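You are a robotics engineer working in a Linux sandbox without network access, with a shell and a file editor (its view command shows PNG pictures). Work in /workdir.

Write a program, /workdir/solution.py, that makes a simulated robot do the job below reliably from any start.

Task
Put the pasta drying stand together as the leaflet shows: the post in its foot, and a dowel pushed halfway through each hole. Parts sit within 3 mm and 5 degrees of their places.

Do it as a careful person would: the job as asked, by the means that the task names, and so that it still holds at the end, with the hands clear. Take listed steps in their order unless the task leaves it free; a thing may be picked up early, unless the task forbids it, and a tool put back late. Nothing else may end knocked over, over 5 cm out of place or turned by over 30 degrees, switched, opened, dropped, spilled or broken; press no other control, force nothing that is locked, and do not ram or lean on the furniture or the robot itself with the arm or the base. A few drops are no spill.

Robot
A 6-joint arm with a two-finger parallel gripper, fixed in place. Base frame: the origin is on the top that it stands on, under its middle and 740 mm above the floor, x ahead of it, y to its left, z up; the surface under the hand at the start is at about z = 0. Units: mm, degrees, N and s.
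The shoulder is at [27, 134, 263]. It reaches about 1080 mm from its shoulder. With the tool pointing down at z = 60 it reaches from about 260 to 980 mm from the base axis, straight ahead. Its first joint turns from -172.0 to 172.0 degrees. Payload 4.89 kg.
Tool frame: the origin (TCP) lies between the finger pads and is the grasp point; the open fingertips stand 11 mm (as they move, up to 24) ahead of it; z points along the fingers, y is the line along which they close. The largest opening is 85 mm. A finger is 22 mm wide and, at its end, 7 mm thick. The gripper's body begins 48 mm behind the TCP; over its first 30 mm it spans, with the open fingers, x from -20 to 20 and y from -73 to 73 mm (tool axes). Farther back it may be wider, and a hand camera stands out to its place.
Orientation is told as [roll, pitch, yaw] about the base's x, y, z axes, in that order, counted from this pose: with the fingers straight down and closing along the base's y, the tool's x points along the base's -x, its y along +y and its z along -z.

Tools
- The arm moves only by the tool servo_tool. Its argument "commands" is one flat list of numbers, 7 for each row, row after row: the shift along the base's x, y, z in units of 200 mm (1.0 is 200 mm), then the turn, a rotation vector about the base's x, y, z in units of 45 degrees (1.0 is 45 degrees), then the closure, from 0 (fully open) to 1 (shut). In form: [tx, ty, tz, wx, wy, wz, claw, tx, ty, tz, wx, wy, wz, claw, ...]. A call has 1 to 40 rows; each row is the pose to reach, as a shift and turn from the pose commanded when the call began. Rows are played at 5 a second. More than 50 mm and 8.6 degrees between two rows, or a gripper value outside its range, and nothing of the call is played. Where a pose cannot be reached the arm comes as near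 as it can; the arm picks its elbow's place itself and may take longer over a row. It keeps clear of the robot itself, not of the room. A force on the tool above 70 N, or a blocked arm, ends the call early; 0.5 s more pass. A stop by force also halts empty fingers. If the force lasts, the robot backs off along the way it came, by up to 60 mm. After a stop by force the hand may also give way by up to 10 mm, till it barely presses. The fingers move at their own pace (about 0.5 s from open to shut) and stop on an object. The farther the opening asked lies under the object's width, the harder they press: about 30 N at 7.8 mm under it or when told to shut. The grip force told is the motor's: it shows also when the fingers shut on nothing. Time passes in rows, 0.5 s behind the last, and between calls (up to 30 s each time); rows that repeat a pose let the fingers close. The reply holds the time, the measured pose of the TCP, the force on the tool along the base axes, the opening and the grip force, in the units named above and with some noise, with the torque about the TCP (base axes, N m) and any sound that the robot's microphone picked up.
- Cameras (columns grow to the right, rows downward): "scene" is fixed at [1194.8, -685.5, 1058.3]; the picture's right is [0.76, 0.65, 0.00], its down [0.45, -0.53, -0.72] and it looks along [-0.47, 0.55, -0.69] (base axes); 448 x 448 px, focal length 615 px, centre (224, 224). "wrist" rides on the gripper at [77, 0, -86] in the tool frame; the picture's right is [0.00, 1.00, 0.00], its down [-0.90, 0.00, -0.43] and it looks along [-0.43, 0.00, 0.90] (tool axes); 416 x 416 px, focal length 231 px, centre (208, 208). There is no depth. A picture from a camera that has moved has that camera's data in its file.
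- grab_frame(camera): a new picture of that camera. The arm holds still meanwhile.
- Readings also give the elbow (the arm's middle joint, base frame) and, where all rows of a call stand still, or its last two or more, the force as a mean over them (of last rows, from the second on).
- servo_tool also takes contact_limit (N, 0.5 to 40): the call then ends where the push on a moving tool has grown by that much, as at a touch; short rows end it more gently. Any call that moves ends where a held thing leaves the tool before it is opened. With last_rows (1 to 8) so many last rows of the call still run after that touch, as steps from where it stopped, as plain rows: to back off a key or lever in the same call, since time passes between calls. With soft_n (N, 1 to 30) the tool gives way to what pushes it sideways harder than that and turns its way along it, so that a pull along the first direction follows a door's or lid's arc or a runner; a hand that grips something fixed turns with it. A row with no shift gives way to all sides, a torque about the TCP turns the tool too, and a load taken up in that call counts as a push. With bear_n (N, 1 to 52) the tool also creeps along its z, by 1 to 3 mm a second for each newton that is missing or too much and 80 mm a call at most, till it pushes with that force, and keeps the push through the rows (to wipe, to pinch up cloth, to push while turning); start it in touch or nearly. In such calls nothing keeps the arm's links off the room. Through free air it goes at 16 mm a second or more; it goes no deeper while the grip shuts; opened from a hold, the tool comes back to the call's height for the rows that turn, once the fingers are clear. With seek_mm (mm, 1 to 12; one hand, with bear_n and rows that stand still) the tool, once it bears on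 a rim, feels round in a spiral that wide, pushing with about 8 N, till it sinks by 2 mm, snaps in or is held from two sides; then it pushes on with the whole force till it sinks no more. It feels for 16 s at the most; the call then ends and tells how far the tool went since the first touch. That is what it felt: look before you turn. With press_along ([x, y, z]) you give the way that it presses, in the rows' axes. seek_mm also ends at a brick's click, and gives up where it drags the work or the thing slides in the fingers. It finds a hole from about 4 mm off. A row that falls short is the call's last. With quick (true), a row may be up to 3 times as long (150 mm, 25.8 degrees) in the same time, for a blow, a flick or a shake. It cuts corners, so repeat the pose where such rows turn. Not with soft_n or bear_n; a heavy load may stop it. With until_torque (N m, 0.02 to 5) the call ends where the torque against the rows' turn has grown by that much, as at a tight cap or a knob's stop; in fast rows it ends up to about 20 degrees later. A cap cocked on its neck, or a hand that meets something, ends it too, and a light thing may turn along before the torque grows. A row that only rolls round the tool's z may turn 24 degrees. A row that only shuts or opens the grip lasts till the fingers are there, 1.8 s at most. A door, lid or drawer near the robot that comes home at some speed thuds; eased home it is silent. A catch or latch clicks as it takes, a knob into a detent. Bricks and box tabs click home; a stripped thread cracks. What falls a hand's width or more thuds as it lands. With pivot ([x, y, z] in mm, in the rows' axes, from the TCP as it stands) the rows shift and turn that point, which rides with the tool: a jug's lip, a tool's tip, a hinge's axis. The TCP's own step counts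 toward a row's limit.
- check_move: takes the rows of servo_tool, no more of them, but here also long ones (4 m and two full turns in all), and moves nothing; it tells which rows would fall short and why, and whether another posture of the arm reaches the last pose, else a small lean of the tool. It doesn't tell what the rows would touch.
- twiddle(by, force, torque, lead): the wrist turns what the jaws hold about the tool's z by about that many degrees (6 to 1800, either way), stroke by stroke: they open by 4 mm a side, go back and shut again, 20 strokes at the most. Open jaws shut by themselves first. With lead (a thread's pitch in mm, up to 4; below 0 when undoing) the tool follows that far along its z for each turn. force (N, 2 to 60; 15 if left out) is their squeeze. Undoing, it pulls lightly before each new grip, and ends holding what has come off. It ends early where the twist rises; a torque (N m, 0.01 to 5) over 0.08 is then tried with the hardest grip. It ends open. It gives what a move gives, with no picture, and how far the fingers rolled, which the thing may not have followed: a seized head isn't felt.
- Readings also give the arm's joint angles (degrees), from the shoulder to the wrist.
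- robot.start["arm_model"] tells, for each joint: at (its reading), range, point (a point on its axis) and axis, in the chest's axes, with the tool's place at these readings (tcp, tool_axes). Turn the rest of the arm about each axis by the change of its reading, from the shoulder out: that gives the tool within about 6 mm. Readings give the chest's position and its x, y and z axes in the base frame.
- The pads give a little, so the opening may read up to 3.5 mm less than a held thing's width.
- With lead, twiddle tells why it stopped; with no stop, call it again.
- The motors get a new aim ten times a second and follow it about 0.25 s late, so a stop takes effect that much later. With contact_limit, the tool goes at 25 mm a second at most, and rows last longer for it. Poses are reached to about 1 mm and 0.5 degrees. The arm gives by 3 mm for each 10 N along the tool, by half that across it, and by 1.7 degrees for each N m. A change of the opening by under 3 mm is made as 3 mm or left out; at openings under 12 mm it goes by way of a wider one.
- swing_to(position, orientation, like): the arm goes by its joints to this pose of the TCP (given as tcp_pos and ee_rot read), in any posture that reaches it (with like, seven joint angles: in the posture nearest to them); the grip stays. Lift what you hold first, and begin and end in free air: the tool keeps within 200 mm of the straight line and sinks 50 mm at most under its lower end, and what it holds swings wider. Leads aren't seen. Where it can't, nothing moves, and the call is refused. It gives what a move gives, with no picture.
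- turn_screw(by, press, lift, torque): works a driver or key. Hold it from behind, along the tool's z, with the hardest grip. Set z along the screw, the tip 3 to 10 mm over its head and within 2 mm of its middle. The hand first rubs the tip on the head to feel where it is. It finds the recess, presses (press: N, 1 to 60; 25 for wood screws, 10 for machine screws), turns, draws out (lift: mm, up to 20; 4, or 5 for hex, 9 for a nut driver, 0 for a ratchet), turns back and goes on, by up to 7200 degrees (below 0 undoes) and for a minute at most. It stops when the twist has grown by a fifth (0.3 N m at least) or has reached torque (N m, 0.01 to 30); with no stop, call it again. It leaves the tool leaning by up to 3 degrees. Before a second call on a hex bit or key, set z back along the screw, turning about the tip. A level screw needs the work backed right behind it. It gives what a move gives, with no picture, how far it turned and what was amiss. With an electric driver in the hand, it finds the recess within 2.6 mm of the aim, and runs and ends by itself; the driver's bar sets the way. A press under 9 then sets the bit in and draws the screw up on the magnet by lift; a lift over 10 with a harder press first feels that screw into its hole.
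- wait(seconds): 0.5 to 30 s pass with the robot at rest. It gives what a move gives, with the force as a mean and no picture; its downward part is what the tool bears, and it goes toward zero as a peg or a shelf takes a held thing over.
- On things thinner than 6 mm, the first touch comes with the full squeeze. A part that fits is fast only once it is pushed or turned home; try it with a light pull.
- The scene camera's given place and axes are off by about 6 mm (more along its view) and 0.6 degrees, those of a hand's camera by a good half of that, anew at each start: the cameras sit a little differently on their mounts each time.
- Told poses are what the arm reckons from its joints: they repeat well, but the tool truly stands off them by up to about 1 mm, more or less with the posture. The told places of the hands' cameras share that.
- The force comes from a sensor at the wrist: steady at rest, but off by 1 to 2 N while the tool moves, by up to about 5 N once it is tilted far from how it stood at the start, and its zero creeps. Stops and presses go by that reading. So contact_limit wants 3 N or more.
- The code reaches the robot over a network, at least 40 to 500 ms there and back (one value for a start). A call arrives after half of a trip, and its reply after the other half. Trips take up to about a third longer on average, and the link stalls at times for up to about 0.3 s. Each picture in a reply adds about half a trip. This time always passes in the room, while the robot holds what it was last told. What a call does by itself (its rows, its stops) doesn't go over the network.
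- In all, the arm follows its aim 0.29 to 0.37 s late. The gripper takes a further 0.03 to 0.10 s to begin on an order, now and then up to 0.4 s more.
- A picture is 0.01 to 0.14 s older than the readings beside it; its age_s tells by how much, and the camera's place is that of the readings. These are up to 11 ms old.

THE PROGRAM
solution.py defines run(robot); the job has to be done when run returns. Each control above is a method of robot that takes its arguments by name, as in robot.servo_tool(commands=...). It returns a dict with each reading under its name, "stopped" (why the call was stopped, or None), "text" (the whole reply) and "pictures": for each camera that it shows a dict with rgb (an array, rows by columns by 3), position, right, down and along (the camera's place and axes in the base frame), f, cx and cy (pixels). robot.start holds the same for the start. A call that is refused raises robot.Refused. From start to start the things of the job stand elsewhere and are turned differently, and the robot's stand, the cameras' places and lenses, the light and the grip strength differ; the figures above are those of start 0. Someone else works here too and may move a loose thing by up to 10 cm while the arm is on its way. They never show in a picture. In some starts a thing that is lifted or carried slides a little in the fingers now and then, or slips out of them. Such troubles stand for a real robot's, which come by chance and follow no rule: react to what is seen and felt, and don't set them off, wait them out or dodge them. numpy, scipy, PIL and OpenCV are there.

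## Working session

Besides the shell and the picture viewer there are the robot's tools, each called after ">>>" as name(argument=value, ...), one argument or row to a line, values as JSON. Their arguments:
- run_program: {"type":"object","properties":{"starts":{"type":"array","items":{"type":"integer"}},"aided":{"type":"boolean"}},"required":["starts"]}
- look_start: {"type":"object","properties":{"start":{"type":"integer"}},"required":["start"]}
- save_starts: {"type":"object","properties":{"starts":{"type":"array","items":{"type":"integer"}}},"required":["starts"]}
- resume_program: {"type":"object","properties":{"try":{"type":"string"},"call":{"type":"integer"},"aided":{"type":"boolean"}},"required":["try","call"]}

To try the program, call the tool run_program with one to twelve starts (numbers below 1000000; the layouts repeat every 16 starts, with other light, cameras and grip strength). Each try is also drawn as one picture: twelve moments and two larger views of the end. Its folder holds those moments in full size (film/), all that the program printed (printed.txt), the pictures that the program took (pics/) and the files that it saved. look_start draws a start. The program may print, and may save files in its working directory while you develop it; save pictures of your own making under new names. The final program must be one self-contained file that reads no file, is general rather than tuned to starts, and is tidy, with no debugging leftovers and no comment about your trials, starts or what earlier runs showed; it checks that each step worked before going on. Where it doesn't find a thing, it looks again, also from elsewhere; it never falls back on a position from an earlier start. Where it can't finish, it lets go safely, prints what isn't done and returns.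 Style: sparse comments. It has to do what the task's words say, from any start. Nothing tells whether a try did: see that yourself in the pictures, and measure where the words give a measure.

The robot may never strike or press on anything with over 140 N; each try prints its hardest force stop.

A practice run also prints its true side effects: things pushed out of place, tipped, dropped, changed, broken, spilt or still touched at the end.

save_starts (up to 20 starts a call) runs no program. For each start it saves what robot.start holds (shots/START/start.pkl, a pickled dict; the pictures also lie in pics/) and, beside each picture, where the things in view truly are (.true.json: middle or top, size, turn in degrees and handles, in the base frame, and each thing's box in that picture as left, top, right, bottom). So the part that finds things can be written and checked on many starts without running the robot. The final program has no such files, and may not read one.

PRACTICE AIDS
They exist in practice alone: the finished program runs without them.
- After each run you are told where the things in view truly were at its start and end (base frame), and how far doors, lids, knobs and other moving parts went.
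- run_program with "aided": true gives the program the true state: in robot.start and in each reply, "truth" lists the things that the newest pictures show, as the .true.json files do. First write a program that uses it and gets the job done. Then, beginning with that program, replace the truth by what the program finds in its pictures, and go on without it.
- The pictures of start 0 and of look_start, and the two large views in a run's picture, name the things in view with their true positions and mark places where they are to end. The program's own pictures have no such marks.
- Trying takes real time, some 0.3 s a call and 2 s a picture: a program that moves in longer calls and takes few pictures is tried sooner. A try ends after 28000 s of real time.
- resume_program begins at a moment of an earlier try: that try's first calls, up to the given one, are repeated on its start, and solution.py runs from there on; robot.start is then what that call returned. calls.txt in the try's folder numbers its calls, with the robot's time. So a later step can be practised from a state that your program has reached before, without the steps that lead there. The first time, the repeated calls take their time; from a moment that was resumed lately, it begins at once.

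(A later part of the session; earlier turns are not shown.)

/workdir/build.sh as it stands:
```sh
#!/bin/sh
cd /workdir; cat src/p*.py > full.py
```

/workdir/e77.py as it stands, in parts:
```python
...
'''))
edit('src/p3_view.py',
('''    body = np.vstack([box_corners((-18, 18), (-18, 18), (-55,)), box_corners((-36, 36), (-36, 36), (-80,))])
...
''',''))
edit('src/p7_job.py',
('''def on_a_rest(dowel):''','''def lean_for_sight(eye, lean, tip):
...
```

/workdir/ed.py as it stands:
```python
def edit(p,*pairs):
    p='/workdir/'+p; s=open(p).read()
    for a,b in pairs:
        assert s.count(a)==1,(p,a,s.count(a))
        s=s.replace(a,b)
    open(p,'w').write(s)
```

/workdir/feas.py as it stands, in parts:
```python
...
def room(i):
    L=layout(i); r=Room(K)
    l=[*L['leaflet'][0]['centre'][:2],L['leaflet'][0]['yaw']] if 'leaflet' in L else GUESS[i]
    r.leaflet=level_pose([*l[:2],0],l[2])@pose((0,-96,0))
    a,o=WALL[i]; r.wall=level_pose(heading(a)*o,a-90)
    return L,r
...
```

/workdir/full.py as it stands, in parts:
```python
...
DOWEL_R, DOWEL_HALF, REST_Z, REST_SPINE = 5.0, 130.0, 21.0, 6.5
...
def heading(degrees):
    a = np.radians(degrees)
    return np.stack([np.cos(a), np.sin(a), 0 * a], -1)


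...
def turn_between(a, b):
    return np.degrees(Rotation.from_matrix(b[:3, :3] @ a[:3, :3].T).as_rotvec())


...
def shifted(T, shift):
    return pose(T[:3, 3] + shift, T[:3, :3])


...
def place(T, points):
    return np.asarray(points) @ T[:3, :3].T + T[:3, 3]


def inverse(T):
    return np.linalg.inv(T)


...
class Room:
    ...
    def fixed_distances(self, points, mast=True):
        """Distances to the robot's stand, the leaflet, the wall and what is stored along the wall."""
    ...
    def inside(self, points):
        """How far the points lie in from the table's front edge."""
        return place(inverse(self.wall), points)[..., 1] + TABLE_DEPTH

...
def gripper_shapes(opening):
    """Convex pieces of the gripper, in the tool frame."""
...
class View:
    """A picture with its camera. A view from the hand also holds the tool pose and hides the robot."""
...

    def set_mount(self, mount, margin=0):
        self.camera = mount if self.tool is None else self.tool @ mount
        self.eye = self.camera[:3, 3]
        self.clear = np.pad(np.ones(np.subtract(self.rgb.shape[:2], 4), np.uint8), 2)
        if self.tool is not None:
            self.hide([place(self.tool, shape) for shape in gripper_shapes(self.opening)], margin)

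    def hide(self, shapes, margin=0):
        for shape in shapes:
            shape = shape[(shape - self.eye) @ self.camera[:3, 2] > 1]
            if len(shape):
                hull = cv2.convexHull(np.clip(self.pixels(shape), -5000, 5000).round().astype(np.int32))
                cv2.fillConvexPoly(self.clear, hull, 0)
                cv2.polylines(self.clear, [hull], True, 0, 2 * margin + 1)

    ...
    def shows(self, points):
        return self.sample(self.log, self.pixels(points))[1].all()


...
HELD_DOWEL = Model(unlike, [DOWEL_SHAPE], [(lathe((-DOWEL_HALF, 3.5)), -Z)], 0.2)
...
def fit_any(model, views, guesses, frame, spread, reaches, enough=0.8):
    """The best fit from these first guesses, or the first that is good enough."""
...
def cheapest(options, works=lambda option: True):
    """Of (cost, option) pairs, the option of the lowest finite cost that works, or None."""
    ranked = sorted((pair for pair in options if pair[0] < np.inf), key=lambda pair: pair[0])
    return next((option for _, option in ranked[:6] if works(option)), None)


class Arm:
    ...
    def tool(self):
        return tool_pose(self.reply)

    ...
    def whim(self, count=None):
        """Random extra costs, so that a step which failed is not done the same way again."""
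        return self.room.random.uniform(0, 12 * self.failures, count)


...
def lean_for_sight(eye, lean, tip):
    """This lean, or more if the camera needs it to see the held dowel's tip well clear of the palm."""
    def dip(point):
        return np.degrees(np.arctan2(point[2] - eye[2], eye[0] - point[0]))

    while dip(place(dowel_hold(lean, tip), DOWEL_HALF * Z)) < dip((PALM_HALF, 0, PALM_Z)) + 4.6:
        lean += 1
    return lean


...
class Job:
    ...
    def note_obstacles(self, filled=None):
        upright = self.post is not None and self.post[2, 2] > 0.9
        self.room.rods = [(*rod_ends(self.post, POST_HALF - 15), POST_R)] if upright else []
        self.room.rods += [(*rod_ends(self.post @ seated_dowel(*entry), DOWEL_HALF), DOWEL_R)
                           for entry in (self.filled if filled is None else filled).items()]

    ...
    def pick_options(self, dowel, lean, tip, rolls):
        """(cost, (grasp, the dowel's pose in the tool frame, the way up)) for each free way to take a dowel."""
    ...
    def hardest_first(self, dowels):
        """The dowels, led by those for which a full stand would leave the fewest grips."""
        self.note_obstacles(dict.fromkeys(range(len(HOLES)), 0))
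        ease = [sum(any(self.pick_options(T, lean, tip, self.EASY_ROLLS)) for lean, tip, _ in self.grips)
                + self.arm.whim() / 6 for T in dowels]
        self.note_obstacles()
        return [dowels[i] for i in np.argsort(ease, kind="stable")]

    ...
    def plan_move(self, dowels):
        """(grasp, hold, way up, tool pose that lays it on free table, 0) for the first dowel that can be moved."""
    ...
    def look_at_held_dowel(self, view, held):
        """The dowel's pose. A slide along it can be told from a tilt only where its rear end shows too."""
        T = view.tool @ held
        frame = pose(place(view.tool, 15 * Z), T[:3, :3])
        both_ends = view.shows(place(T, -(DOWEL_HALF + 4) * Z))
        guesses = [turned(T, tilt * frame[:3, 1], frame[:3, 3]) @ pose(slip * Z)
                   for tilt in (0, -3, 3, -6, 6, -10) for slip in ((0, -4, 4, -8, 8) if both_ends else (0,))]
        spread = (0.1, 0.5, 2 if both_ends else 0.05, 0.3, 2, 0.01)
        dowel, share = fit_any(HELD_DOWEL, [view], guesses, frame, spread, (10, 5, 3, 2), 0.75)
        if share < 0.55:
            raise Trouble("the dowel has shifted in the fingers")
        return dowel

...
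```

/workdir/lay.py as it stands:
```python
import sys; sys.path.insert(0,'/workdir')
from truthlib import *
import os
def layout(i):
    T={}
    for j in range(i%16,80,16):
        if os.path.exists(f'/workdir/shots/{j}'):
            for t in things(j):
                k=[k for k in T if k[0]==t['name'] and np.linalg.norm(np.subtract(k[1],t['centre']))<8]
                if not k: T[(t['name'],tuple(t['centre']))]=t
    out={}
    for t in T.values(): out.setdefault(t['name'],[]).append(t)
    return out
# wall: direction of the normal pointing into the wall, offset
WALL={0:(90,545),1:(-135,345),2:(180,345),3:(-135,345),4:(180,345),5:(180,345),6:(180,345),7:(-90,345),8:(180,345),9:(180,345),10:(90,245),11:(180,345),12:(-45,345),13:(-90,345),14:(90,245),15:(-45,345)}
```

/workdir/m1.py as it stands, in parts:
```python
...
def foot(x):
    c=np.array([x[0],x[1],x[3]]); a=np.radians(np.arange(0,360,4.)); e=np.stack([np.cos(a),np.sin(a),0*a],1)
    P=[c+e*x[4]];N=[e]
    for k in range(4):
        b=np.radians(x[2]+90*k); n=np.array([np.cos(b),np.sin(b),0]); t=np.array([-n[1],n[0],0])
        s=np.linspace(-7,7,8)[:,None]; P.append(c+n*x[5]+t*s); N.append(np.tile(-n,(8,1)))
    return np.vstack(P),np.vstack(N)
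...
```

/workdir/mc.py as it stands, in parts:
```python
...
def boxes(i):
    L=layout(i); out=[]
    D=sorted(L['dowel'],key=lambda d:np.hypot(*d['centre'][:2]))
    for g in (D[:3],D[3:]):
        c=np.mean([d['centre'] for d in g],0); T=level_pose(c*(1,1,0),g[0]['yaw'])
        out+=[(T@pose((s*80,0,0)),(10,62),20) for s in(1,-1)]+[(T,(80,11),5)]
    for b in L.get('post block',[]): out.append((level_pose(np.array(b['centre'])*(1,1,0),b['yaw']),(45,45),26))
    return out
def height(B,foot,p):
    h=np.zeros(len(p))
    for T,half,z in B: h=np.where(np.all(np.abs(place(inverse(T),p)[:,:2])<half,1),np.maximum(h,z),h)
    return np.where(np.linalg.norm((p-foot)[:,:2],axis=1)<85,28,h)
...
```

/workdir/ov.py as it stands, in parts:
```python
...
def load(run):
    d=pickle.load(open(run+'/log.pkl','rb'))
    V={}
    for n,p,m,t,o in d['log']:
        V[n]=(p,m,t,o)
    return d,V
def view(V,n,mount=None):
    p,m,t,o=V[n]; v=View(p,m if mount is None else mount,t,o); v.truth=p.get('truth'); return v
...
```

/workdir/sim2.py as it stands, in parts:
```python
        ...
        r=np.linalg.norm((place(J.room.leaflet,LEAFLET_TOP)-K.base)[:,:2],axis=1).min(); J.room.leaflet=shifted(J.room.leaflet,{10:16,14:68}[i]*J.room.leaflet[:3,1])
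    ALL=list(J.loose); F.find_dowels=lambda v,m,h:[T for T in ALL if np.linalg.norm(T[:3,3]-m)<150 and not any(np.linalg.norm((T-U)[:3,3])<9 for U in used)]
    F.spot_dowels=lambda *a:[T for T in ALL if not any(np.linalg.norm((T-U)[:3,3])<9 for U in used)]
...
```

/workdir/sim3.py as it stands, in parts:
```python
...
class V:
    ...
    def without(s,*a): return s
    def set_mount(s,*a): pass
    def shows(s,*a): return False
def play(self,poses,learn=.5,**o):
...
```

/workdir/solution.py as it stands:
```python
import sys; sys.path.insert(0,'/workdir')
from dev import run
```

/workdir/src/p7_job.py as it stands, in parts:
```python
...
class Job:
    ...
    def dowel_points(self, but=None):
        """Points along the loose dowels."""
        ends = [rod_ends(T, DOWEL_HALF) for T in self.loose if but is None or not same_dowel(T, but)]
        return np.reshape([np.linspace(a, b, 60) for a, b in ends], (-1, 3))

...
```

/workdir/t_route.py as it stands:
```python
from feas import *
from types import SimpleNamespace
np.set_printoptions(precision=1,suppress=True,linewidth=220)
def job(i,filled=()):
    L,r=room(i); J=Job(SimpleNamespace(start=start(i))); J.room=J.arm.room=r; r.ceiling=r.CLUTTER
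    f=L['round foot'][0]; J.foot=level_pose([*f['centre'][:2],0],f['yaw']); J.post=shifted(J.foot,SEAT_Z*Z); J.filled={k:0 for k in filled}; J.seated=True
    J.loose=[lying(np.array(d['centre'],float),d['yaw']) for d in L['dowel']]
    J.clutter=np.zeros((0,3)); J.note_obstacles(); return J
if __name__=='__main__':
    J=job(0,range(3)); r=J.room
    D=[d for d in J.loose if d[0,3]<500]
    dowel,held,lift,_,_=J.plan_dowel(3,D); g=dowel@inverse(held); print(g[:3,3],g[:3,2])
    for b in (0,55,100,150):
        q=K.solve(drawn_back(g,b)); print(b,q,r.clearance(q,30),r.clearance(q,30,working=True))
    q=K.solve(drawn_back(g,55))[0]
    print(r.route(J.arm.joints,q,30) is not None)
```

```bash
cd /workdir && sed -i 's/SimpleNamespace(start=start(i))/SimpleNamespace(start=start(i),Refused=KeyboardInterrupt)/' t_route.py; (LEANS='(28,25,19)' timeout 560 python sim3.py 5 5 5 6 6 7 7 1 2 4 8 9 > s2a.txt 2>&1 & LEANS='(32,29,24)' timeout 560 python sim3.py 0 1 2 3 4 5 6 7 8 9 10 11 12 13 14 15 > s2b.txt 2>&1; wait); cat s2a.txt s2b.txt | cut -c1-110
```

```text
L 5 (0, 0)/35 (180, 0)/130 (0, 0)/35 (0, -24)/130 (180, 0)/35 (180, 24)/35 carry rows 272 edge<30 0.11 end 3 s
d5: no free way for the arm
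d5: no loose dowel was found within reach
d5: no loose dowel was found within reach
L 5 (0, 0)/35 (180, 0)/130 (0, 0)/35 (0, -24)/130 (180, 0)/35 FAIL carry rows 264 edge<30 0.26 end 2 stand 0.1
L 5 (0, 0)/35 (180, 0)/130 (0, 0)/35 (0, -24)/130 (180, 0)/35 (180, 12)/35 carry rows 291 edge<30 0.12 end 3 s
d5: no loose dowel was found within reach
d5: no loose dowel was found within reach
d5: no loose dowel was found within reach
L 6 (180, -12)/130 (180, 0)/35 (0, 0)/130 (0, 0)/130 (180, 12)/35 FAIL carry rows 271 edge<30 0.25 end 2 stand
d5: no loose dowel was found within reach
d5: no loose dowel was found within reach
d5: no loose dowel was found within reach
L 6 (180, -12)/130 (180, 0)/35 (0, 0)/130 (0, 0)/130 (180, 12)/35 FAIL carry rows 248 edge<30 0.24 end 2 stand
L 7 (0, 0)/35 (0, 0)/35 (0, 0)/35 (180, 0)/130 (0, 0)/130 (180, 0)/130 carry rows 238 edge<30 0.00 end 0 stand
L 7 (0, 0)/35 (0, 0)/35 (0, 0)/35 (180, 0)/130 (0, 0)/130 (180, 0)/130 carry rows 233 edge<30 0.00 end 0 stand
L 1 (0, 0)/35 (0, 0)/35 (0, 0)/35 (180, 0)/90 (180, 0)/130 (180, 0)/130 carry rows 345 edge<30 0.00 end 0 stan
L 2 (180, 0)/35 (0, 0)/35 (0, 0)/35 (0, 0)/35 (0, 0)/90 (0, 0)/90 carry rows 251 edge<30 0.00 end 0 stand 0.00
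L 4 (0, -12)/35 (180, 0)/90 (180, 0)/35 (180, 0)/35 (180, 0)/130 (180, 0)/130 carry rows 218 edge<30 0.04 end 
d5: no loose dowel was found within reach
d5: no loose dowel was found within reach
d5: no loose dowel was found within reach
L 8 (180, 0)/35 (180, 0)/130 (180, 0)/35 (180, 0)/35 (180, 0)/130 FAIL carry rows 196 edge<30 0.00 end 0 stand
L 9 (180, 0)/35 (0, 0)/90 (0, 0)/35 (0, 0)/35 (0, 0)/130 (0, 0)/130 carry rows 430 edge<30 0.18 end 2 stand 0.
L 0 (180, -12)/130 (0, 0)/90 (180, 0)/35 (180, 0)/90 (180, 0)/130 (180, 0)/130 carry rows 296 edge<30 0.00 end
d5: the dowel lies awkwardly
d5: the dowel lies awkwardly
d5: the dowel lies awkwardly
L 1 (0, 0)/35 (0, 0)/35 (0, -24)/90 (180, 0)/130 (180, 0)/130 FAIL carry rows 487 edge<30 0.02 end 0 stand 0.0
d5: no loose dowel was found within reach
d5: no loose dowel was found within reach
d5: no loose dowel was found within reach
L 2 (180, 0)/35 (0, 0)/90 (0, 0)/35 (0, 0)/35 (0, 0)/130 FAIL carry rows 294 edge<30 0.12 end 0 stand 0.01 fix
L 3 (0, 0)/130 (0, 0)/130 (0, 0)/130 (0, 0)/130 (0, 0)/130 (180, 24)/90 carry rows 193 edge<30 0.00 end 0 stan
```

```bash
cd /workdir && (LEANS='(25,20,14)' timeout 560 python sim3.py 5 5 6 6 8 8 1 2 4 9 11 12 14 15 0 7 > s2a.txt 2>&1 & LEANS='(26,22,16)' timeout 560 python sim3.py 5 5 6 6 8 8 1 2 4 9 11 12 14 15 0 7 > s2b.txt 2>&1; wait); cat s2a.txt s2b.txt | cut -c1-90
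```

```text
L 5 (0, 0)/90 (180, 0)/130 (0, 0)/130 (0, 0)/90 (180, 12)/90 (180, 0)/90 carry rows 246 ed
L 5 (0, 0)/90 (180, 0)/130 (0, 0)/130 (0, 0)/90 (180, 0)/90 (180, 0)/90 carry rows 270 edg
L 6 (180, 0)/130 (0, 0)/90 (180, -24)/35 (0, 0)/130 (180, 0)/35 (180, 0)/90 carry rows 281
L 6 (180, 0)/130 (0, 0)/90 (180, -24)/35 (0, 0)/130 (180, 24)/35 (180, 0)/90 carry rows 24
L 8 (180, 0)/35 (180, 0)/130 (180, 0)/90 (180, 0)/35 (180, 0)/35 (180, 0)/130 carry rows 2
L 8 (180, 0)/35 (180, 0)/130 (180, 0)/90 (180, 0)/35 (180, 0)/35 (180, 0)/130 carry rows 2
L 1 (0, 0)/35 (0, 0)/35 (0, 0)/35 (180, 0)/130 (180, 0)/130 (180, 0)/130 carry rows 299 ed
L 2 (180, 0)/35 (0, 0)/35 (0, 0)/130 (0, 0)/35 (0, 0)/90 (0, 0)/35 carry rows 189 edge<30 
L 4 (180, -24)/90 (180, 0)/35 (180, 0)/35 (180, 0)/35 (180, 0)/130 (180, 0)/130 carry rows
L 9 (180, 0)/35 (0, 0)/130 (0, 0)/35 (0, 0)/35 (0, 0)/130 (0, 0)/130 carry rows 425 edge<3
L 11 (0, 0)/35 (0, 0)/35 (0, 0)/90 (0, 0)/130 (0, 0)/130 (0, -12)/130 carry rows 225 edge<
L 12 (180, -12)/130 (0, 0)/90 (0, 0)/90 (0, 0)/130 (0, 0)/130 (180, -24)/130 carry rows 20
L 14 (180, 0)/90 (180, 0)/90 (180, 0)/90 (180, 0)/130 (180, 0)/130 (180, -24)/130 carry ro
L 15 (0, 0)/90 (0, 0)/90 (0, 0)/90 (180, -12)/130 (0, 0)/130 (180, 0)/130 carry rows 238 e
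L 0 (180, -12)/130 (180, 24)/130 (180, 0)/90 (180, 0)/90 (180, 0)/130 (180, 0)/130 carry r
L 7 (0, 0)/90 (0, 0)/35 (0, 0)/35 (180, 0)/130 (0, 0)/130 (180, 0)/130 carry rows 253 edge
L 5 (0, 0)/90 (180, 0)/130 (180, 0)/90 (0, 0)/130 (180, 0)/35 (180, 24)/35 carry rows 250 
L 5 (0, 0)/90 (180, 0)/130 (180, 0)/90 (0, 0)/130 (180, 0)/35 (180, 0)/35 carry rows 256 e
d5: no loose dowel was found within reach
d5: no loose dowel was found within reach
d5: no loose dowel was found within reach
L 6 (180, 0)/130 (180, 0)/35 (0, 0)/130 (0, 0)/35 (180, 12)/130 FAIL carry rows 221 edge<3
d5: no loose dowel was found within reach
d5: no loose dowel was found within reach
d5: no loose dowel was found within reach
L 6 (180, 0)/130 (180, 0)/35 (0, 0)/130 (0, 0)/35 (180, 12)/130 FAIL carry rows 200 edge<3
L 8 (180, 0)/35 (180, 0)/130 (180, 0)/90 (180, 0)/35 (180, 0)/35 (180, 0)/130 carry rows 2
L 8 (180, 0)/35 (180, 0)/130 (180, 0)/90 (180, 0)/35 (180, 0)/35 (180, 0)/130 carry rows 2
L 1 (0, 0)/35 (0, 0)/35 (0, 0)/35 (180, 0)/130 (180, 0)/130 (180, 0)/130 carry rows 287 ed
L 2 (180, 0)/35 (0, 0)/35 (0, 0)/35 (0, 0)/130 (0, 0)/90 (0, 0)/35 carry rows 201 edge<30 
L 4 (180, -12)/90 (180, 0)/35 (180, 0)/35 (180, 0)/35 (180, 0)/130 (180, 0)/130 carry rows
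L 9 (180, 0)/35 (0, 0)/90 (0, 0)/35 (0, 0)/35 (0, 0)/130 (0, 0)/130 carry rows 428 edge<30
L 11 (0, 0)/35 (0, 0)/35 (0, 0)/35 (0, 0)/130 (0, 0)/130 (0, -12)/130 carry rows 230 edge<
L 12 (180, -12)/130 (0, 0)/90 (0, 0)/35 (0, 0)/130 (0, 0)/130 (180, -24)/130 carry rows 24
L 14 (0, 0)/35 (180, 0)/90 (180, 0)/90 (180, 0)/130 (180, 0)/130 (180, -24)/130 carry rows
L 15 (180, 0)/35 (0, 0)/90 (0, 0)/90 (180, -12)/130 (0, 0)/130 (180, 0)/130 carry rows 214
L 0 (180, -12)/130 (180, 24)/130 (180, 0)/35 (180, 0)/90 (180, 0)/130 (180, 0)/130 carry r
L 7 (0, 0)/90 (180, 0)/35 (0, 0)/35 (180, 0)/130 (0, 0)/130 (180, 0)/130 carry rows 299 ed
```

```bash
cd /workdir && cat > t_l6.py <<'E'
import sys
from feas import *
from t_route import job
np.set_printoptions(precision=0,suppress=True,linewidth=220)
J=job(int(sys.argv[1])); print('foot',J.foot[:3,3])
for n in (0,3,5):
  J.filled={k:0 for k in range(n)}; J.note_obstacles()
  print('filled',n)
  for d in list(J.loose):
    s=''
    keep=J.loose; J.loose=[d]
    for lean,tip in ((25,178),(20,145),(12,105),(26,178),(22,145),(16,105)):
        s+=' %d/%d'%(len(list(J.pick_options(d,lean,tip,J.EASY_ROLLS))),len(list(J.pick_options(d,lean,tip,J.STEEP_ROLLS))))
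    picks=[(cost + abs(tip - DOWEL_HALF) / 8 + lean / 3, pick) for lean, tip in itertools.product((0, 12, 25, 40), range(10, 251, 20)) for cost, pick in J.pick_options(d, lean, tip, (0,))]
    pick=cheapest(picks,J.can_pick)
    print(d[:3,3],s,'move picks',len(picks),pick is not None,'move',n==5 and J.plan_move([d]) is not None)
    J.loose=keep
E
python t_l6.py 6
```

```text
foot [ 223. -566.    0.]
filled 0
[ 254. -821.   21.]  6/12 12/18 24/10 6/12 6/12 22/12 move picks 135 True move False
[ 213. -844.   21.]  18/12 18/18 28/8 18/12 18/12 28/10 move picks 248 True move False
[ 174. -866.   21.]  24/12 24/14 24/10 24/12 24/12 26/13 move picks 222 True move False
[ 188. -291.   21.]  0/4 4/10 6/12 0/4 2/8 4/12 move picks 16 True move False
[ 142. -300.   21.]  2/2 6/4 4/4 2/2 4/2 4/4 move picks 44 True move False
[  98. -308.   21.]  12/2 10/4 8/4 12/2 8/0 8/4 move picks 136 True move False
filled 3
[ 254. -821.   21.]  6/12 12/18 24/10 6/12 6/12 22/12 move picks 117 True move False
[ 213. -844.   21.]  18/12 18/18 28/8 18/12 18/12 28/10 move picks 224 True move False
[ 174. -866.   21.]  24/12 24/14 24/10 24/12 24/12 26/9 move picks 222 True move False
[ 188. -291.   21.]  0/0 0/4 2/10 0/0 0/0 0/10 move picks 2 True move False
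[ 142. -300.   21.]  0/0 0/0 0/0 0/0 0/0 0/0 move picks 0 False move False
[  98. -308.   21.]  0/0 2/0 6/2 0/0 2/0 6/1 move picks 33 True move False
filled 5
[ 254. -821.   21.]  0/0 0/6 20/10 0/0 0/0 10/12 move picks 97 True move True
[ 213. -844.   21.]  0/0 0/18 20/8 0/0 0/6 12/10 move picks 118 True move True
[ 174. -866.   21.]  0/12 6/14 20/6 0/12 6/12 14/9 move picks 119 True move True
[ 188. -291.   21.]  0/0 0/2 2/10 0/0 0/0 0/10 move picks 2 True move True
[ 142. -300.   21.]  0/0 0/0 0/0 0/0 0/0 0/0 move picks 0 False move False
[  98. -308.   21.]  0/0 2/0 6/2 0/0 2/0 6/1 move picks 33 True move True
```

```bash
cd /workdir && cat > e78.py <<'E'
from ed import edit
edit('src/p3_view.py',
('''    def set_mount(self, mount, margin=0):''','''    def set_mount(self, mount, margin=0, hide_palm=True):'''),
('''            self.hide([place(self.tool, shape) for shape in gripper_shapes(self.opening)], margin)
''','''            *fingers, palm = (place(self.tool, shape) for shape in gripper_shapes(self.opening))
            self.hide(fingers + [palm] * hide_palm, margin)
'''))
edit('src/p7_job.py',
('''to see the held dowel's tip well clear of the palm."""''','''to see the held dowel's tip past the palm."""'''),
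('''+ 4.6:''','''+ 2.8:'''),
('''        dowel, share = fit_any(HELD_DOWEL, [view], guesses, frame, spread, (10, 5, 3, 2), 0.75)
        if share < 0.55:
''','''        wider = copy.copy(view)
        wider.set_mount(self.arm.mount, hide_palm=False)
        dowel, share = fit_any(HELD_DOWEL, [wider], guesses, frame, spread, (10, 5, 3, 2), 0.75)
        if share < 0.55 or not view.shows(place(dowel, DOWEL_HALF * Z) - 3 * view.tool[:3, 2]):
'''),
('''        ease = [sum(any(self.pick_options(T, lean, tip, self.EASY_ROLLS)) for lean, tip, _ in self.grips)
                + self.arm.whim() / 6 for T in dowels]
''','''        ways = list(itertools.product(self.grips, ((1, self.EASY_ROLLS), (0.3, self.STEEP_ROLLS))))
        ease = [sum(worth * any(self.pick_options(T, lean, tip, rolls)) for (lean, tip, _), (worth, rolls) in ways)
                + self.arm.whim() / 6 for T in dowels]
'''))
E
PYTHONPATH=. python e78.py; ./build.sh; cat > t_held2.py <<'E'
import sys,glob,pickle
from full import *
from types import SimpleNamespace as NS
np.set_printoptions(precision=1,suppress=True,linewidth=200)
N=0; D=[]
for d in sorted(sum((glob.glob('runs/%s*'%a) for a in sys.argv[1:]),[])):
    try: L=pickle.load(open(d+'/log.pkl','rb'))
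    except Exception: continue
    log={e[0]:e for e in L['log']}; g={}
    for f in L['fits']:
        if f[0]=='HELD_DOWEL': g.setdefault(f[1][0],[]).append(f)
    for n,fs in g.items():
        f=max(fs,key=lambda f:f[7]); v=View(*log[n][1:]); held=inverse(v.tool)@fs[0][2]
        tr=[np.array(t['centre']) for t in log[n][1].get('truth') or [] if t['name']=='dowel']
        c=min(tr,key=lambda p:np.linalg.norm(p-f[6][:3,3])) if tr else np.zeros(3)
        try: R=Job.look_at_held_dowel(NS(arm=NS(mount=log[n][2])),v,held)
        except Trouble: R=None
        N+=1
        dt=None if R is None else place(R,130*Z)-place(f[6],130*Z)
        if R is None or f[7]<0.55 or np.linalg.norm(dt)>0.5:
            print(d[5:],n,'old %.2f'%f[7],f[6][:3,3]-c,'new',None if R is None else (R[:3,3]-c,'tip diff',dt,'tilt %.1f'%np.linalg.norm(turn_between(R,fs[0][2]))),flush=True)
print(N)
E
python t_held2.py 033 035 037 039;  python - <<'E'
from full import *
for eye in ([76.8,0,-95.5],[73.8,0,-90],[74,0,-98],[72,0,-100]):
    print(eye,[lean_for_sight(np.array(eye),l,t) for l,t,_ in Job.GRIPS])
E
```

```text
033_start142 299 old 0.42 [-15.4   0.2  23.5] new None
033_start142 583 old 0.53 [-33.4  46.6   8.8] new None
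035_start154 280 old 0.74 [ 2.8  5.7 10.5] new (array([ 2.5,  5.8, 10.5]), 'tip diff', array([-0.1,  0.3,  0.4]), 'tilt 2.3')
039_start164 75 old 0.20 [-0.1  0.5 -1.1] new (array([-0.2,  0.5, -0.2]), 'tip diff', array([-0.1, -0.1, -4.1]), 'tilt 0.5')
039_start164 107 old 0.20 [-0.   0.2 -0.9] new (array([-0.1,  0.1, -0.2]), 'tip diff', array([-0.1, -0. , -3.1]), 'tilt 0.9')
039_start164 188 old 0.20 [ 0.4 -0.2 -0.1] new (array([ 0.5, -0.3,  1.7]), 'tip diff', array([-0.5, -0. , -8.1]), 'tilt 2.1')
039_start164 269 old 0.20 [ 0.2 -0.7  1.6] new None
039_start164 301 old 0.20 [ 0.3 -0.1  0.3] new (array([ 0.4, -0.1,  0.9]), 'tip diff', array([-0. , -0.2, -3.1]), 'tilt 0.7')
039_start164 330 old 0.20 [-0.7  0.2  5.8] new None
039_start164 360 old 0.20 [ 0.1  0.1 -1.4] new (array([ 0. , -0.3, -0.7]), 'tip diff', array([ 0.4,  1.1, -2.9]), 'tilt 0.8')
039_start164 391 old 0.20 [-0.3  0.3  0.1] new (array([-0.5, -0.4,  1.4]), 'tip diff', array([ 0.6,  2.3, -5.6]), 'tilt 1.4')
151
[76.8, 0, -95.5] [25, 21, 15]
[73.8, 0, -90] [25, 20, 12]
[74, 0, -98] [28, 26, 19]
[72, 0, -100] [31, 29, 23]
```

```bash
cd /workdir && (LEANS='(28,25,19)' timeout 560 python sim3.py 5 6 8 1 2 4 9 > s2a.txt 2>&1 & LEANS='(26,22,16)' timeout 560 python sim3.py 5 6 6 8 1 2 4 9 > s2b.txt 2>&1; wait); cat s2a.txt s2b.txt | cut -c1-90
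```

```text
Traceback (most recent call last):
  File "/workdir/sim3.py", line 42, in <module>
    ok=J.persist('d%d'%k,J.fill_hole,k,tries=3)
  File "/workdir/full.py", line 1174, in persist
    step(*args)
    ~~~~^^^^^^^
  File "/workdir/full.py", line 1952, in fill_hole
    self.insert_dowel(k)
    ~~~~~~~~~~~~~~~~~^^^
  File "/workdir/full.py", line 1863, in insert_dowel
    hole, held = self.aim(k, held, side, roll)
                 ~~~~~~~~^^^^^^^^^^^^^^^^^^^^^
  File "/workdir/full.py", line 1828, in aim
    dowel = self.look_at_held_dowel(view, held)
  File "/workdir/full.py", line 1817, in look_at_held_dowel
    wider.set_mount(self.arm.mount, hide_palm=False)
    ~~~~~~~~~~~~~~~^^^^^^^^^^^^^^^^^^^^^^^^^^^^^^^^^
TypeError: V.set_mount() got an unexpected keyword argument 'hide_palm'
Traceback (most recent call last):
  File "/workdir/sim3.py", line 42, in <module>
    ok=J.persist('d%d'%k,J.fill_hole,k,tries=3)
  File "/workdir/full.py", line 1174, in persist
    step(*args)
    ~~~~^^^^^^^
  File "/workdir/full.py", line 1952, in fill_hole
    self.insert_dowel(k)
    ~~~~~~~~~~~~~~~~~^^^
  File "/workdir/full.py", line 1863, in insert_dowel
    hole, held = self.aim(k, held, side, roll)
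                 ~~~~~~~~^^^^^^^^^^^^^^^^^^^^^
  File "/workdir/full.py", line 1828, in aim
    dowel = self.look_at_held_dowel(view, held)
  File "/workdir/full.py", line 1817, in look_at_held_dowel
    wider.set_mount(self.arm.mount, hide_palm=False)
    ~~~~~~~~~~~~~~~^^^^^^^^^^^^^^^^^^^^^^^^^^^^^^^^^
TypeError: V.set_mount() got an unexpected keyword argument 'hide_palm'
```

```bash
cd /workdir && sed -i 's/def set_mount(s,\*a): pass/def set_mount(s,*a,**k): pass/; s/def shows(s,\*a): return False/def shows(s,*a): return True/' sim2.py sim3.py && (LEANS='(28,25,19)' timeout 560 python sim3.py 5 6 8 1 2 4 9 > s2a.txt 2>&1 & LEANS='(26,22,16)' timeout 560 python sim3.py 5 6 6 8 1 2 4 9 > s2b.txt 2>&1; wait); cat s2a.txt s2b.txt | cut -c1-90
```

```text
L 5 (0, 0)/35 (180, 0)/130 (0, 0)/35 (0, 0)/35 (180, 0)/90 (180, 0)/35 carry rows 265 edge
L 6 (180, -12)/130 (0, 0)/90 (0, 0)/130 (0, 0)/35 (180, 12)/130 (180, 0)/35 carry rows 279
L 8 (180, 0)/35 (180, 0)/35 (180, 0)/35 (180, 0)/35 (180, 0)/90 (180, 0)/130 carry rows 24
L 1 (0, 0)/35 (0, 0)/35 (0, 0)/35 (180, 0)/90 (180, 0)/130 (180, 0)/130 carry rows 340 edg
L 2 (180, 0)/35 (0, 0)/35 (0, 0)/35 (0, 0)/35 (0, 0)/90 (0, 0)/90 carry rows 251 edge<30 0
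L 4 (0, -12)/35 (180, 0)/35 (180, 0)/35 (180, 0)/90 (180, 0)/130 (180, 0)/130 carry rows 2
L 9 (180, 0)/35 (0, 0)/35 (0, 0)/90 (0, 0)/35 (0, 0)/130 (0, 0)/130 carry rows 387 edge<30
L 5 (0, 0)/90 (180, 0)/35 (180, 0)/130 (0, 0)/35 (180, 0)/90 (180, 0)/35 carry rows 289 ed
L 6 (180, 0)/130 (0, 0)/90 (0, 0)/35 (0, 0)/130 (180, 12)/35 (180, 0)/90 carry rows 303 ed
L 6 (180, 0)/130 (0, 0)/90 (0, 0)/35 (0, 0)/130 (180, 0)/35 (180, 0)/90 carry rows 275 edg
L 8 (180, 0)/35 (180, 0)/130 (180, 0)/90 (180, 0)/35 (180, 0)/35 (180, 0)/130 carry rows 2
L 1 (0, 0)/35 (0, 0)/35 (0, 0)/35 (180, 0)/130 (180, 0)/130 (180, 0)/130 carry rows 302 ed
L 2 (180, 0)/35 (0, 0)/35 (0, 0)/35 (0, 0)/35 (0, 0)/90 (0, 0)/130 carry rows 220 edge<30 
L 4 (180, -12)/90 (180, 0)/35 (180, 0)/35 (180, 0)/35 (180, 0)/130 (180, 0)/130 carry rows
L 9 (180, 0)/35 (0, 0)/35 (0, 0)/90 (0, 0)/35 (0, 0)/130 (0, 0)/130 carry rows 405 edge<30
```

```bash
cd /workdir && sed -i 's/dip((PALM_HALF, 0, PALM_Z)) + 2.8/dip((PALM_HALF, 0, PALM_Z)) + 3.5/' src/p7_job.py && ./build.sh && python - <<'E'
s=open('/workdir/sim2.py').read()
s=s.replace("    ALL=list(J.loose);","""    import mc; B=mc.boxes(i); rng=np.random.default_rng()
    g=np.stack(np.meshgrid(np.arange(-600,600,3.),np.arange(-600,600,3.),[0.]),-1).reshape(-1,3)+J.foot[:3,3]; J.clutter=g[mc.height(B,J.foot[:3,3]+9999,g)>0]
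    while True:
        sh=rng.uniform(50,100)*heading(rng.uniform(0,360)); c=J.foot[:3,3]+sh
        pts=np.vstack([J.clutter,J.dowel_points()*(1,1,0)])
        if np.linalg.norm(pts-c,axis=1).min()>90 and J.room.inside(c)>90 and J.room.fixed_distances(c+[10*Z,250*Z]).min()>90: break
    J.foot=shifted(J.foot,sh); J.post=shifted(J.post,sh); J.note_obstacles(); print('shift',sh,end=' ')
    ALL=list(J.loose);""")
open('/workdir/sim4.py','w').write(s)
E
(timeout 570 python sim4.py 0 1 2 3 4 5 6 7 0 1 2 3 4 5 6 7 > s2a.txt 2>&1 & timeout 570 python sim4.py 8 9 10 11 12 13 14 15 8 9 10 11 12 13 14 15 > s2b.txt 2>&1; wait); cat s2a.txt s2b.txt | cut -c1-125
```

```text
shift [ 16. -71.   0.] L 0 (0, -24)/130 (0, 0)/130 (180, 0)/35 (180, 0)/90 (180, 0)/35 (0, 0)/130 carry rows 212 edge<30 0.00
shift [ 62. -69.   0.] L 1 (0, 0)/130 (0, 0)/35 (0, 0)/35 (0, 0)/130 (0, 0)/130 (180, 0)/130 carry rows 245 edge<30 0.00 end 
shift [-54.  66.   0.] L 2 (0, 24)/35 (0, 0)/130 (0, 0)/35 (0, 0)/130 (0, 0)/35 (0, 0)/35 carry rows 233 edge<30 0.21 end 0 s
shift [ 59. -21.   0.] L 3 (0, 0)/130 (0, 0)/130 (0, 0)/130 (0, 0)/130 (0, 0)/130 (0, -24)/90 carry rows 254 edge<30 0.00 end
shift [70. 44.  0.] L 4 (0, 0)/35 (180, 0)/130 (180, 0)/90 (180, 0)/90 (180, 0)/130 (0, 0)/130 carry rows 224 edge<30 0.33 en
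shift [ 34. -54.   0.] L 5 (0, 0)/90 (180, 0)/90 (180, 0)/35 (0, 0)/130 (0, -24)/90 (180, 12)/130 carry rows 254 edge<30 0.20
shift [-79.  39.   0.] L 6 (0, 24)/90 (0, 0)/35 (0, 0)/90 (0, 0)/130 (0, 0)/35 (0, 0)/130 carry rows 329 edge<30 0.05 end 2 s
shift [-37. -42.   0.] L 7 (0, 0)/90 (0, 0)/35 (180, -12)/130 (180, 0)/130 (180, 0)/130 (180, 0)/130 carry rows 309 edge<30 0
shift [ 1. 70.  0.] L 0 (180, 12)/130 (180, 24)/130 (180, 0)/130 (180, 0)/130 (180, 0)/130 (180, 0)/130 carry rows 226 edge<3
shift [91. 34.  0.] L 1 (0, 0)/35 (180, 0)/35 (0, 0)/90 (0, 0)/90 (0, 0)/130 (0, 0)/130 carry rows 201 edge<30 0.11 end 0 sta
shift [39. 32.  0.] L 2 (180, 0)/35 (0, 0)/35 (0, 0)/90 (0, 0)/90 (0, 0)/35 (0, 0)/90 carry rows 224 edge<30 0.08 end 2 stand
shift [31. 50.  0.] L 3 (0, 0)/130 (0, 0)/130 (0, 0)/130 (0, 0)/130 (0, 0)/130 (0, -24)/130 carry rows 271 edge<30 0.00 end 0
shift [ 52. -10.   0.] L 4 (0, 0)/90 (180, 0)/35 (180, 0)/35 (180, 0)/90 (0, 0)/130 (180, 0)/130 carry rows 320 edge<30 0.08 
shift [ 47. -49.   0.] L 5 (0, 0)/130 (180, 0)/90 (180, 0)/90 (0, 0)/130 (0, -24)/90 (180, 12)/130 carry rows 238 edge<30 0.1
shift [-44.  40.   0.] L 6 (180, 0)/35 (0, 0)/130 (0, 0)/130 (0, 0)/130 (0, 0)/35 (0, 0)/90 carry rows 204 edge<30 0.19 end 3
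shift [-24.  56.   0.] L 7 (0, 0)/35 (180, 0)/90 (180, 12)/90 (180, 0)/130 (0, 0)/130 (180, 0)/130 carry rows 207 edge<30 0.0
shift [ 46. -23.   0.] L 8 (0, -24)/35 (180, 0)/35 (180, 0)/35 (180, 0)/35 (180, 0)/90 (180, 0)/130 carry rows 273 edge<30 0.
shift [39. 54.  0.] L 9 (0, 12)/130 (0, 0)/35 (0, 0)/90 (0, 0)/90 (0, 0)/90 (180, 0)/130 carry rows 364 edge<30 0.46 end 3 st
shift [-74.  30.   0.] L 10 (180, 0)/130 (180, 0)/130 (180, -12)/130 (180, 0)/130 (180, 0)/130 (0, 0)/130 carry rows 237 edge
shift [-93.  -8.   0.] L 11 (0, 12)/90 (0, 24)/90 (0, 0)/130 (0, 0)/130 (0, -12)/130 (0, -24)/130 carry rows 240 edge<30 0.00
shift [-22.  54.   0.] L 12 (0, 0)/90 (0, 0)/130 (0, 0)/130 (0, 0)/130 (0, 0)/130 (180, -12)/130 carry rows 157 edge<30 0.00 
shift [-42. -44.   0.] L 13 (0, 0)/130 (180, 0)/130 (180, 0)/130 (180, 0)/130 (0, 0)/130 (180, 12)/130 carry rows 192 edge<30
shift [68. 30.  0.] L 14 (0, 0)/35 (180, 0)/90 (0, 0)/130 (180, 0)/130 (180, 0)/130 (180, -12)/130 carry rows 214 edge<30 0.0
shift [-28.  46.   0.] L 15 (0, 0)/130 (0, 0)/130 (0, 0)/130 (180, -12)/90 (180, 0)/130 (0, 0)/130 carry rows 262 edge<30 0.3
shift [-22.  55.   0.] L 8 (180, 0)/130 (180, 0)/90 (180, 0)/90 (180, 0)/35 (180, 0)/35 (180, -12)/90 carry rows 225 edge<30 
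shift [49. 73.  0.] L 9 (0, 12)/130 (0, 0)/90 (0, 0)/90 (0, 0)/90 (0, 0)/90 (180, 0)/130 carry rows 300 edge<30 0.39 end 3 st
shift [54.  6.  0.] L 10 (180, 0)/130 (180, 0)/130 (0, -24)/130 (180, 0)/130 (0, 0)/130 (0, 0)/130 carry rows 270 edge<30 0.0
shift [42. 29.  0.] L 11 (0, -12)/130 (0, 0)/90 (0, 0)/90 (0, 0)/130 (0, 0)/130 (0, 0)/130 carry rows 320 edge<30 0.02 end 0 
shift [-16.  94.   0.] L 12 (0, -12)/130 (0, 0)/130 (0, 0)/130 (0, 0)/90 (0, 0)/130 (180, 0)/130 carry rows 201 edge<30 0.08 
shift [-42.  45.   0.] L 13 (0, -12)/130 (180, 0)/90 (180, 0)/130 (180, 0)/130 (180, 0)/130 (180, 12)/130 carry rows 257 edge
shift [22. 96.  0.] L 14 (180, -12)/130 (0, 0)/35 (0, 0)/90 (0, 0)/130 (0, 0)/130 (0, 12)/130 carry rows 408 edge<30 0.19 end
shift [-54.  55.   0.] L 15 (180, -12)/130 (180, 0)/130 (180, 0)/130 (0, -24)/130 (180, 0)/130 (0, 0)/130 carry rows 193 edge
```

```bash
cd /workdir && cp full.py solution.py && python -c "import solution" && awk 'length>120' solution.py | wc -l
```

```text
0
```

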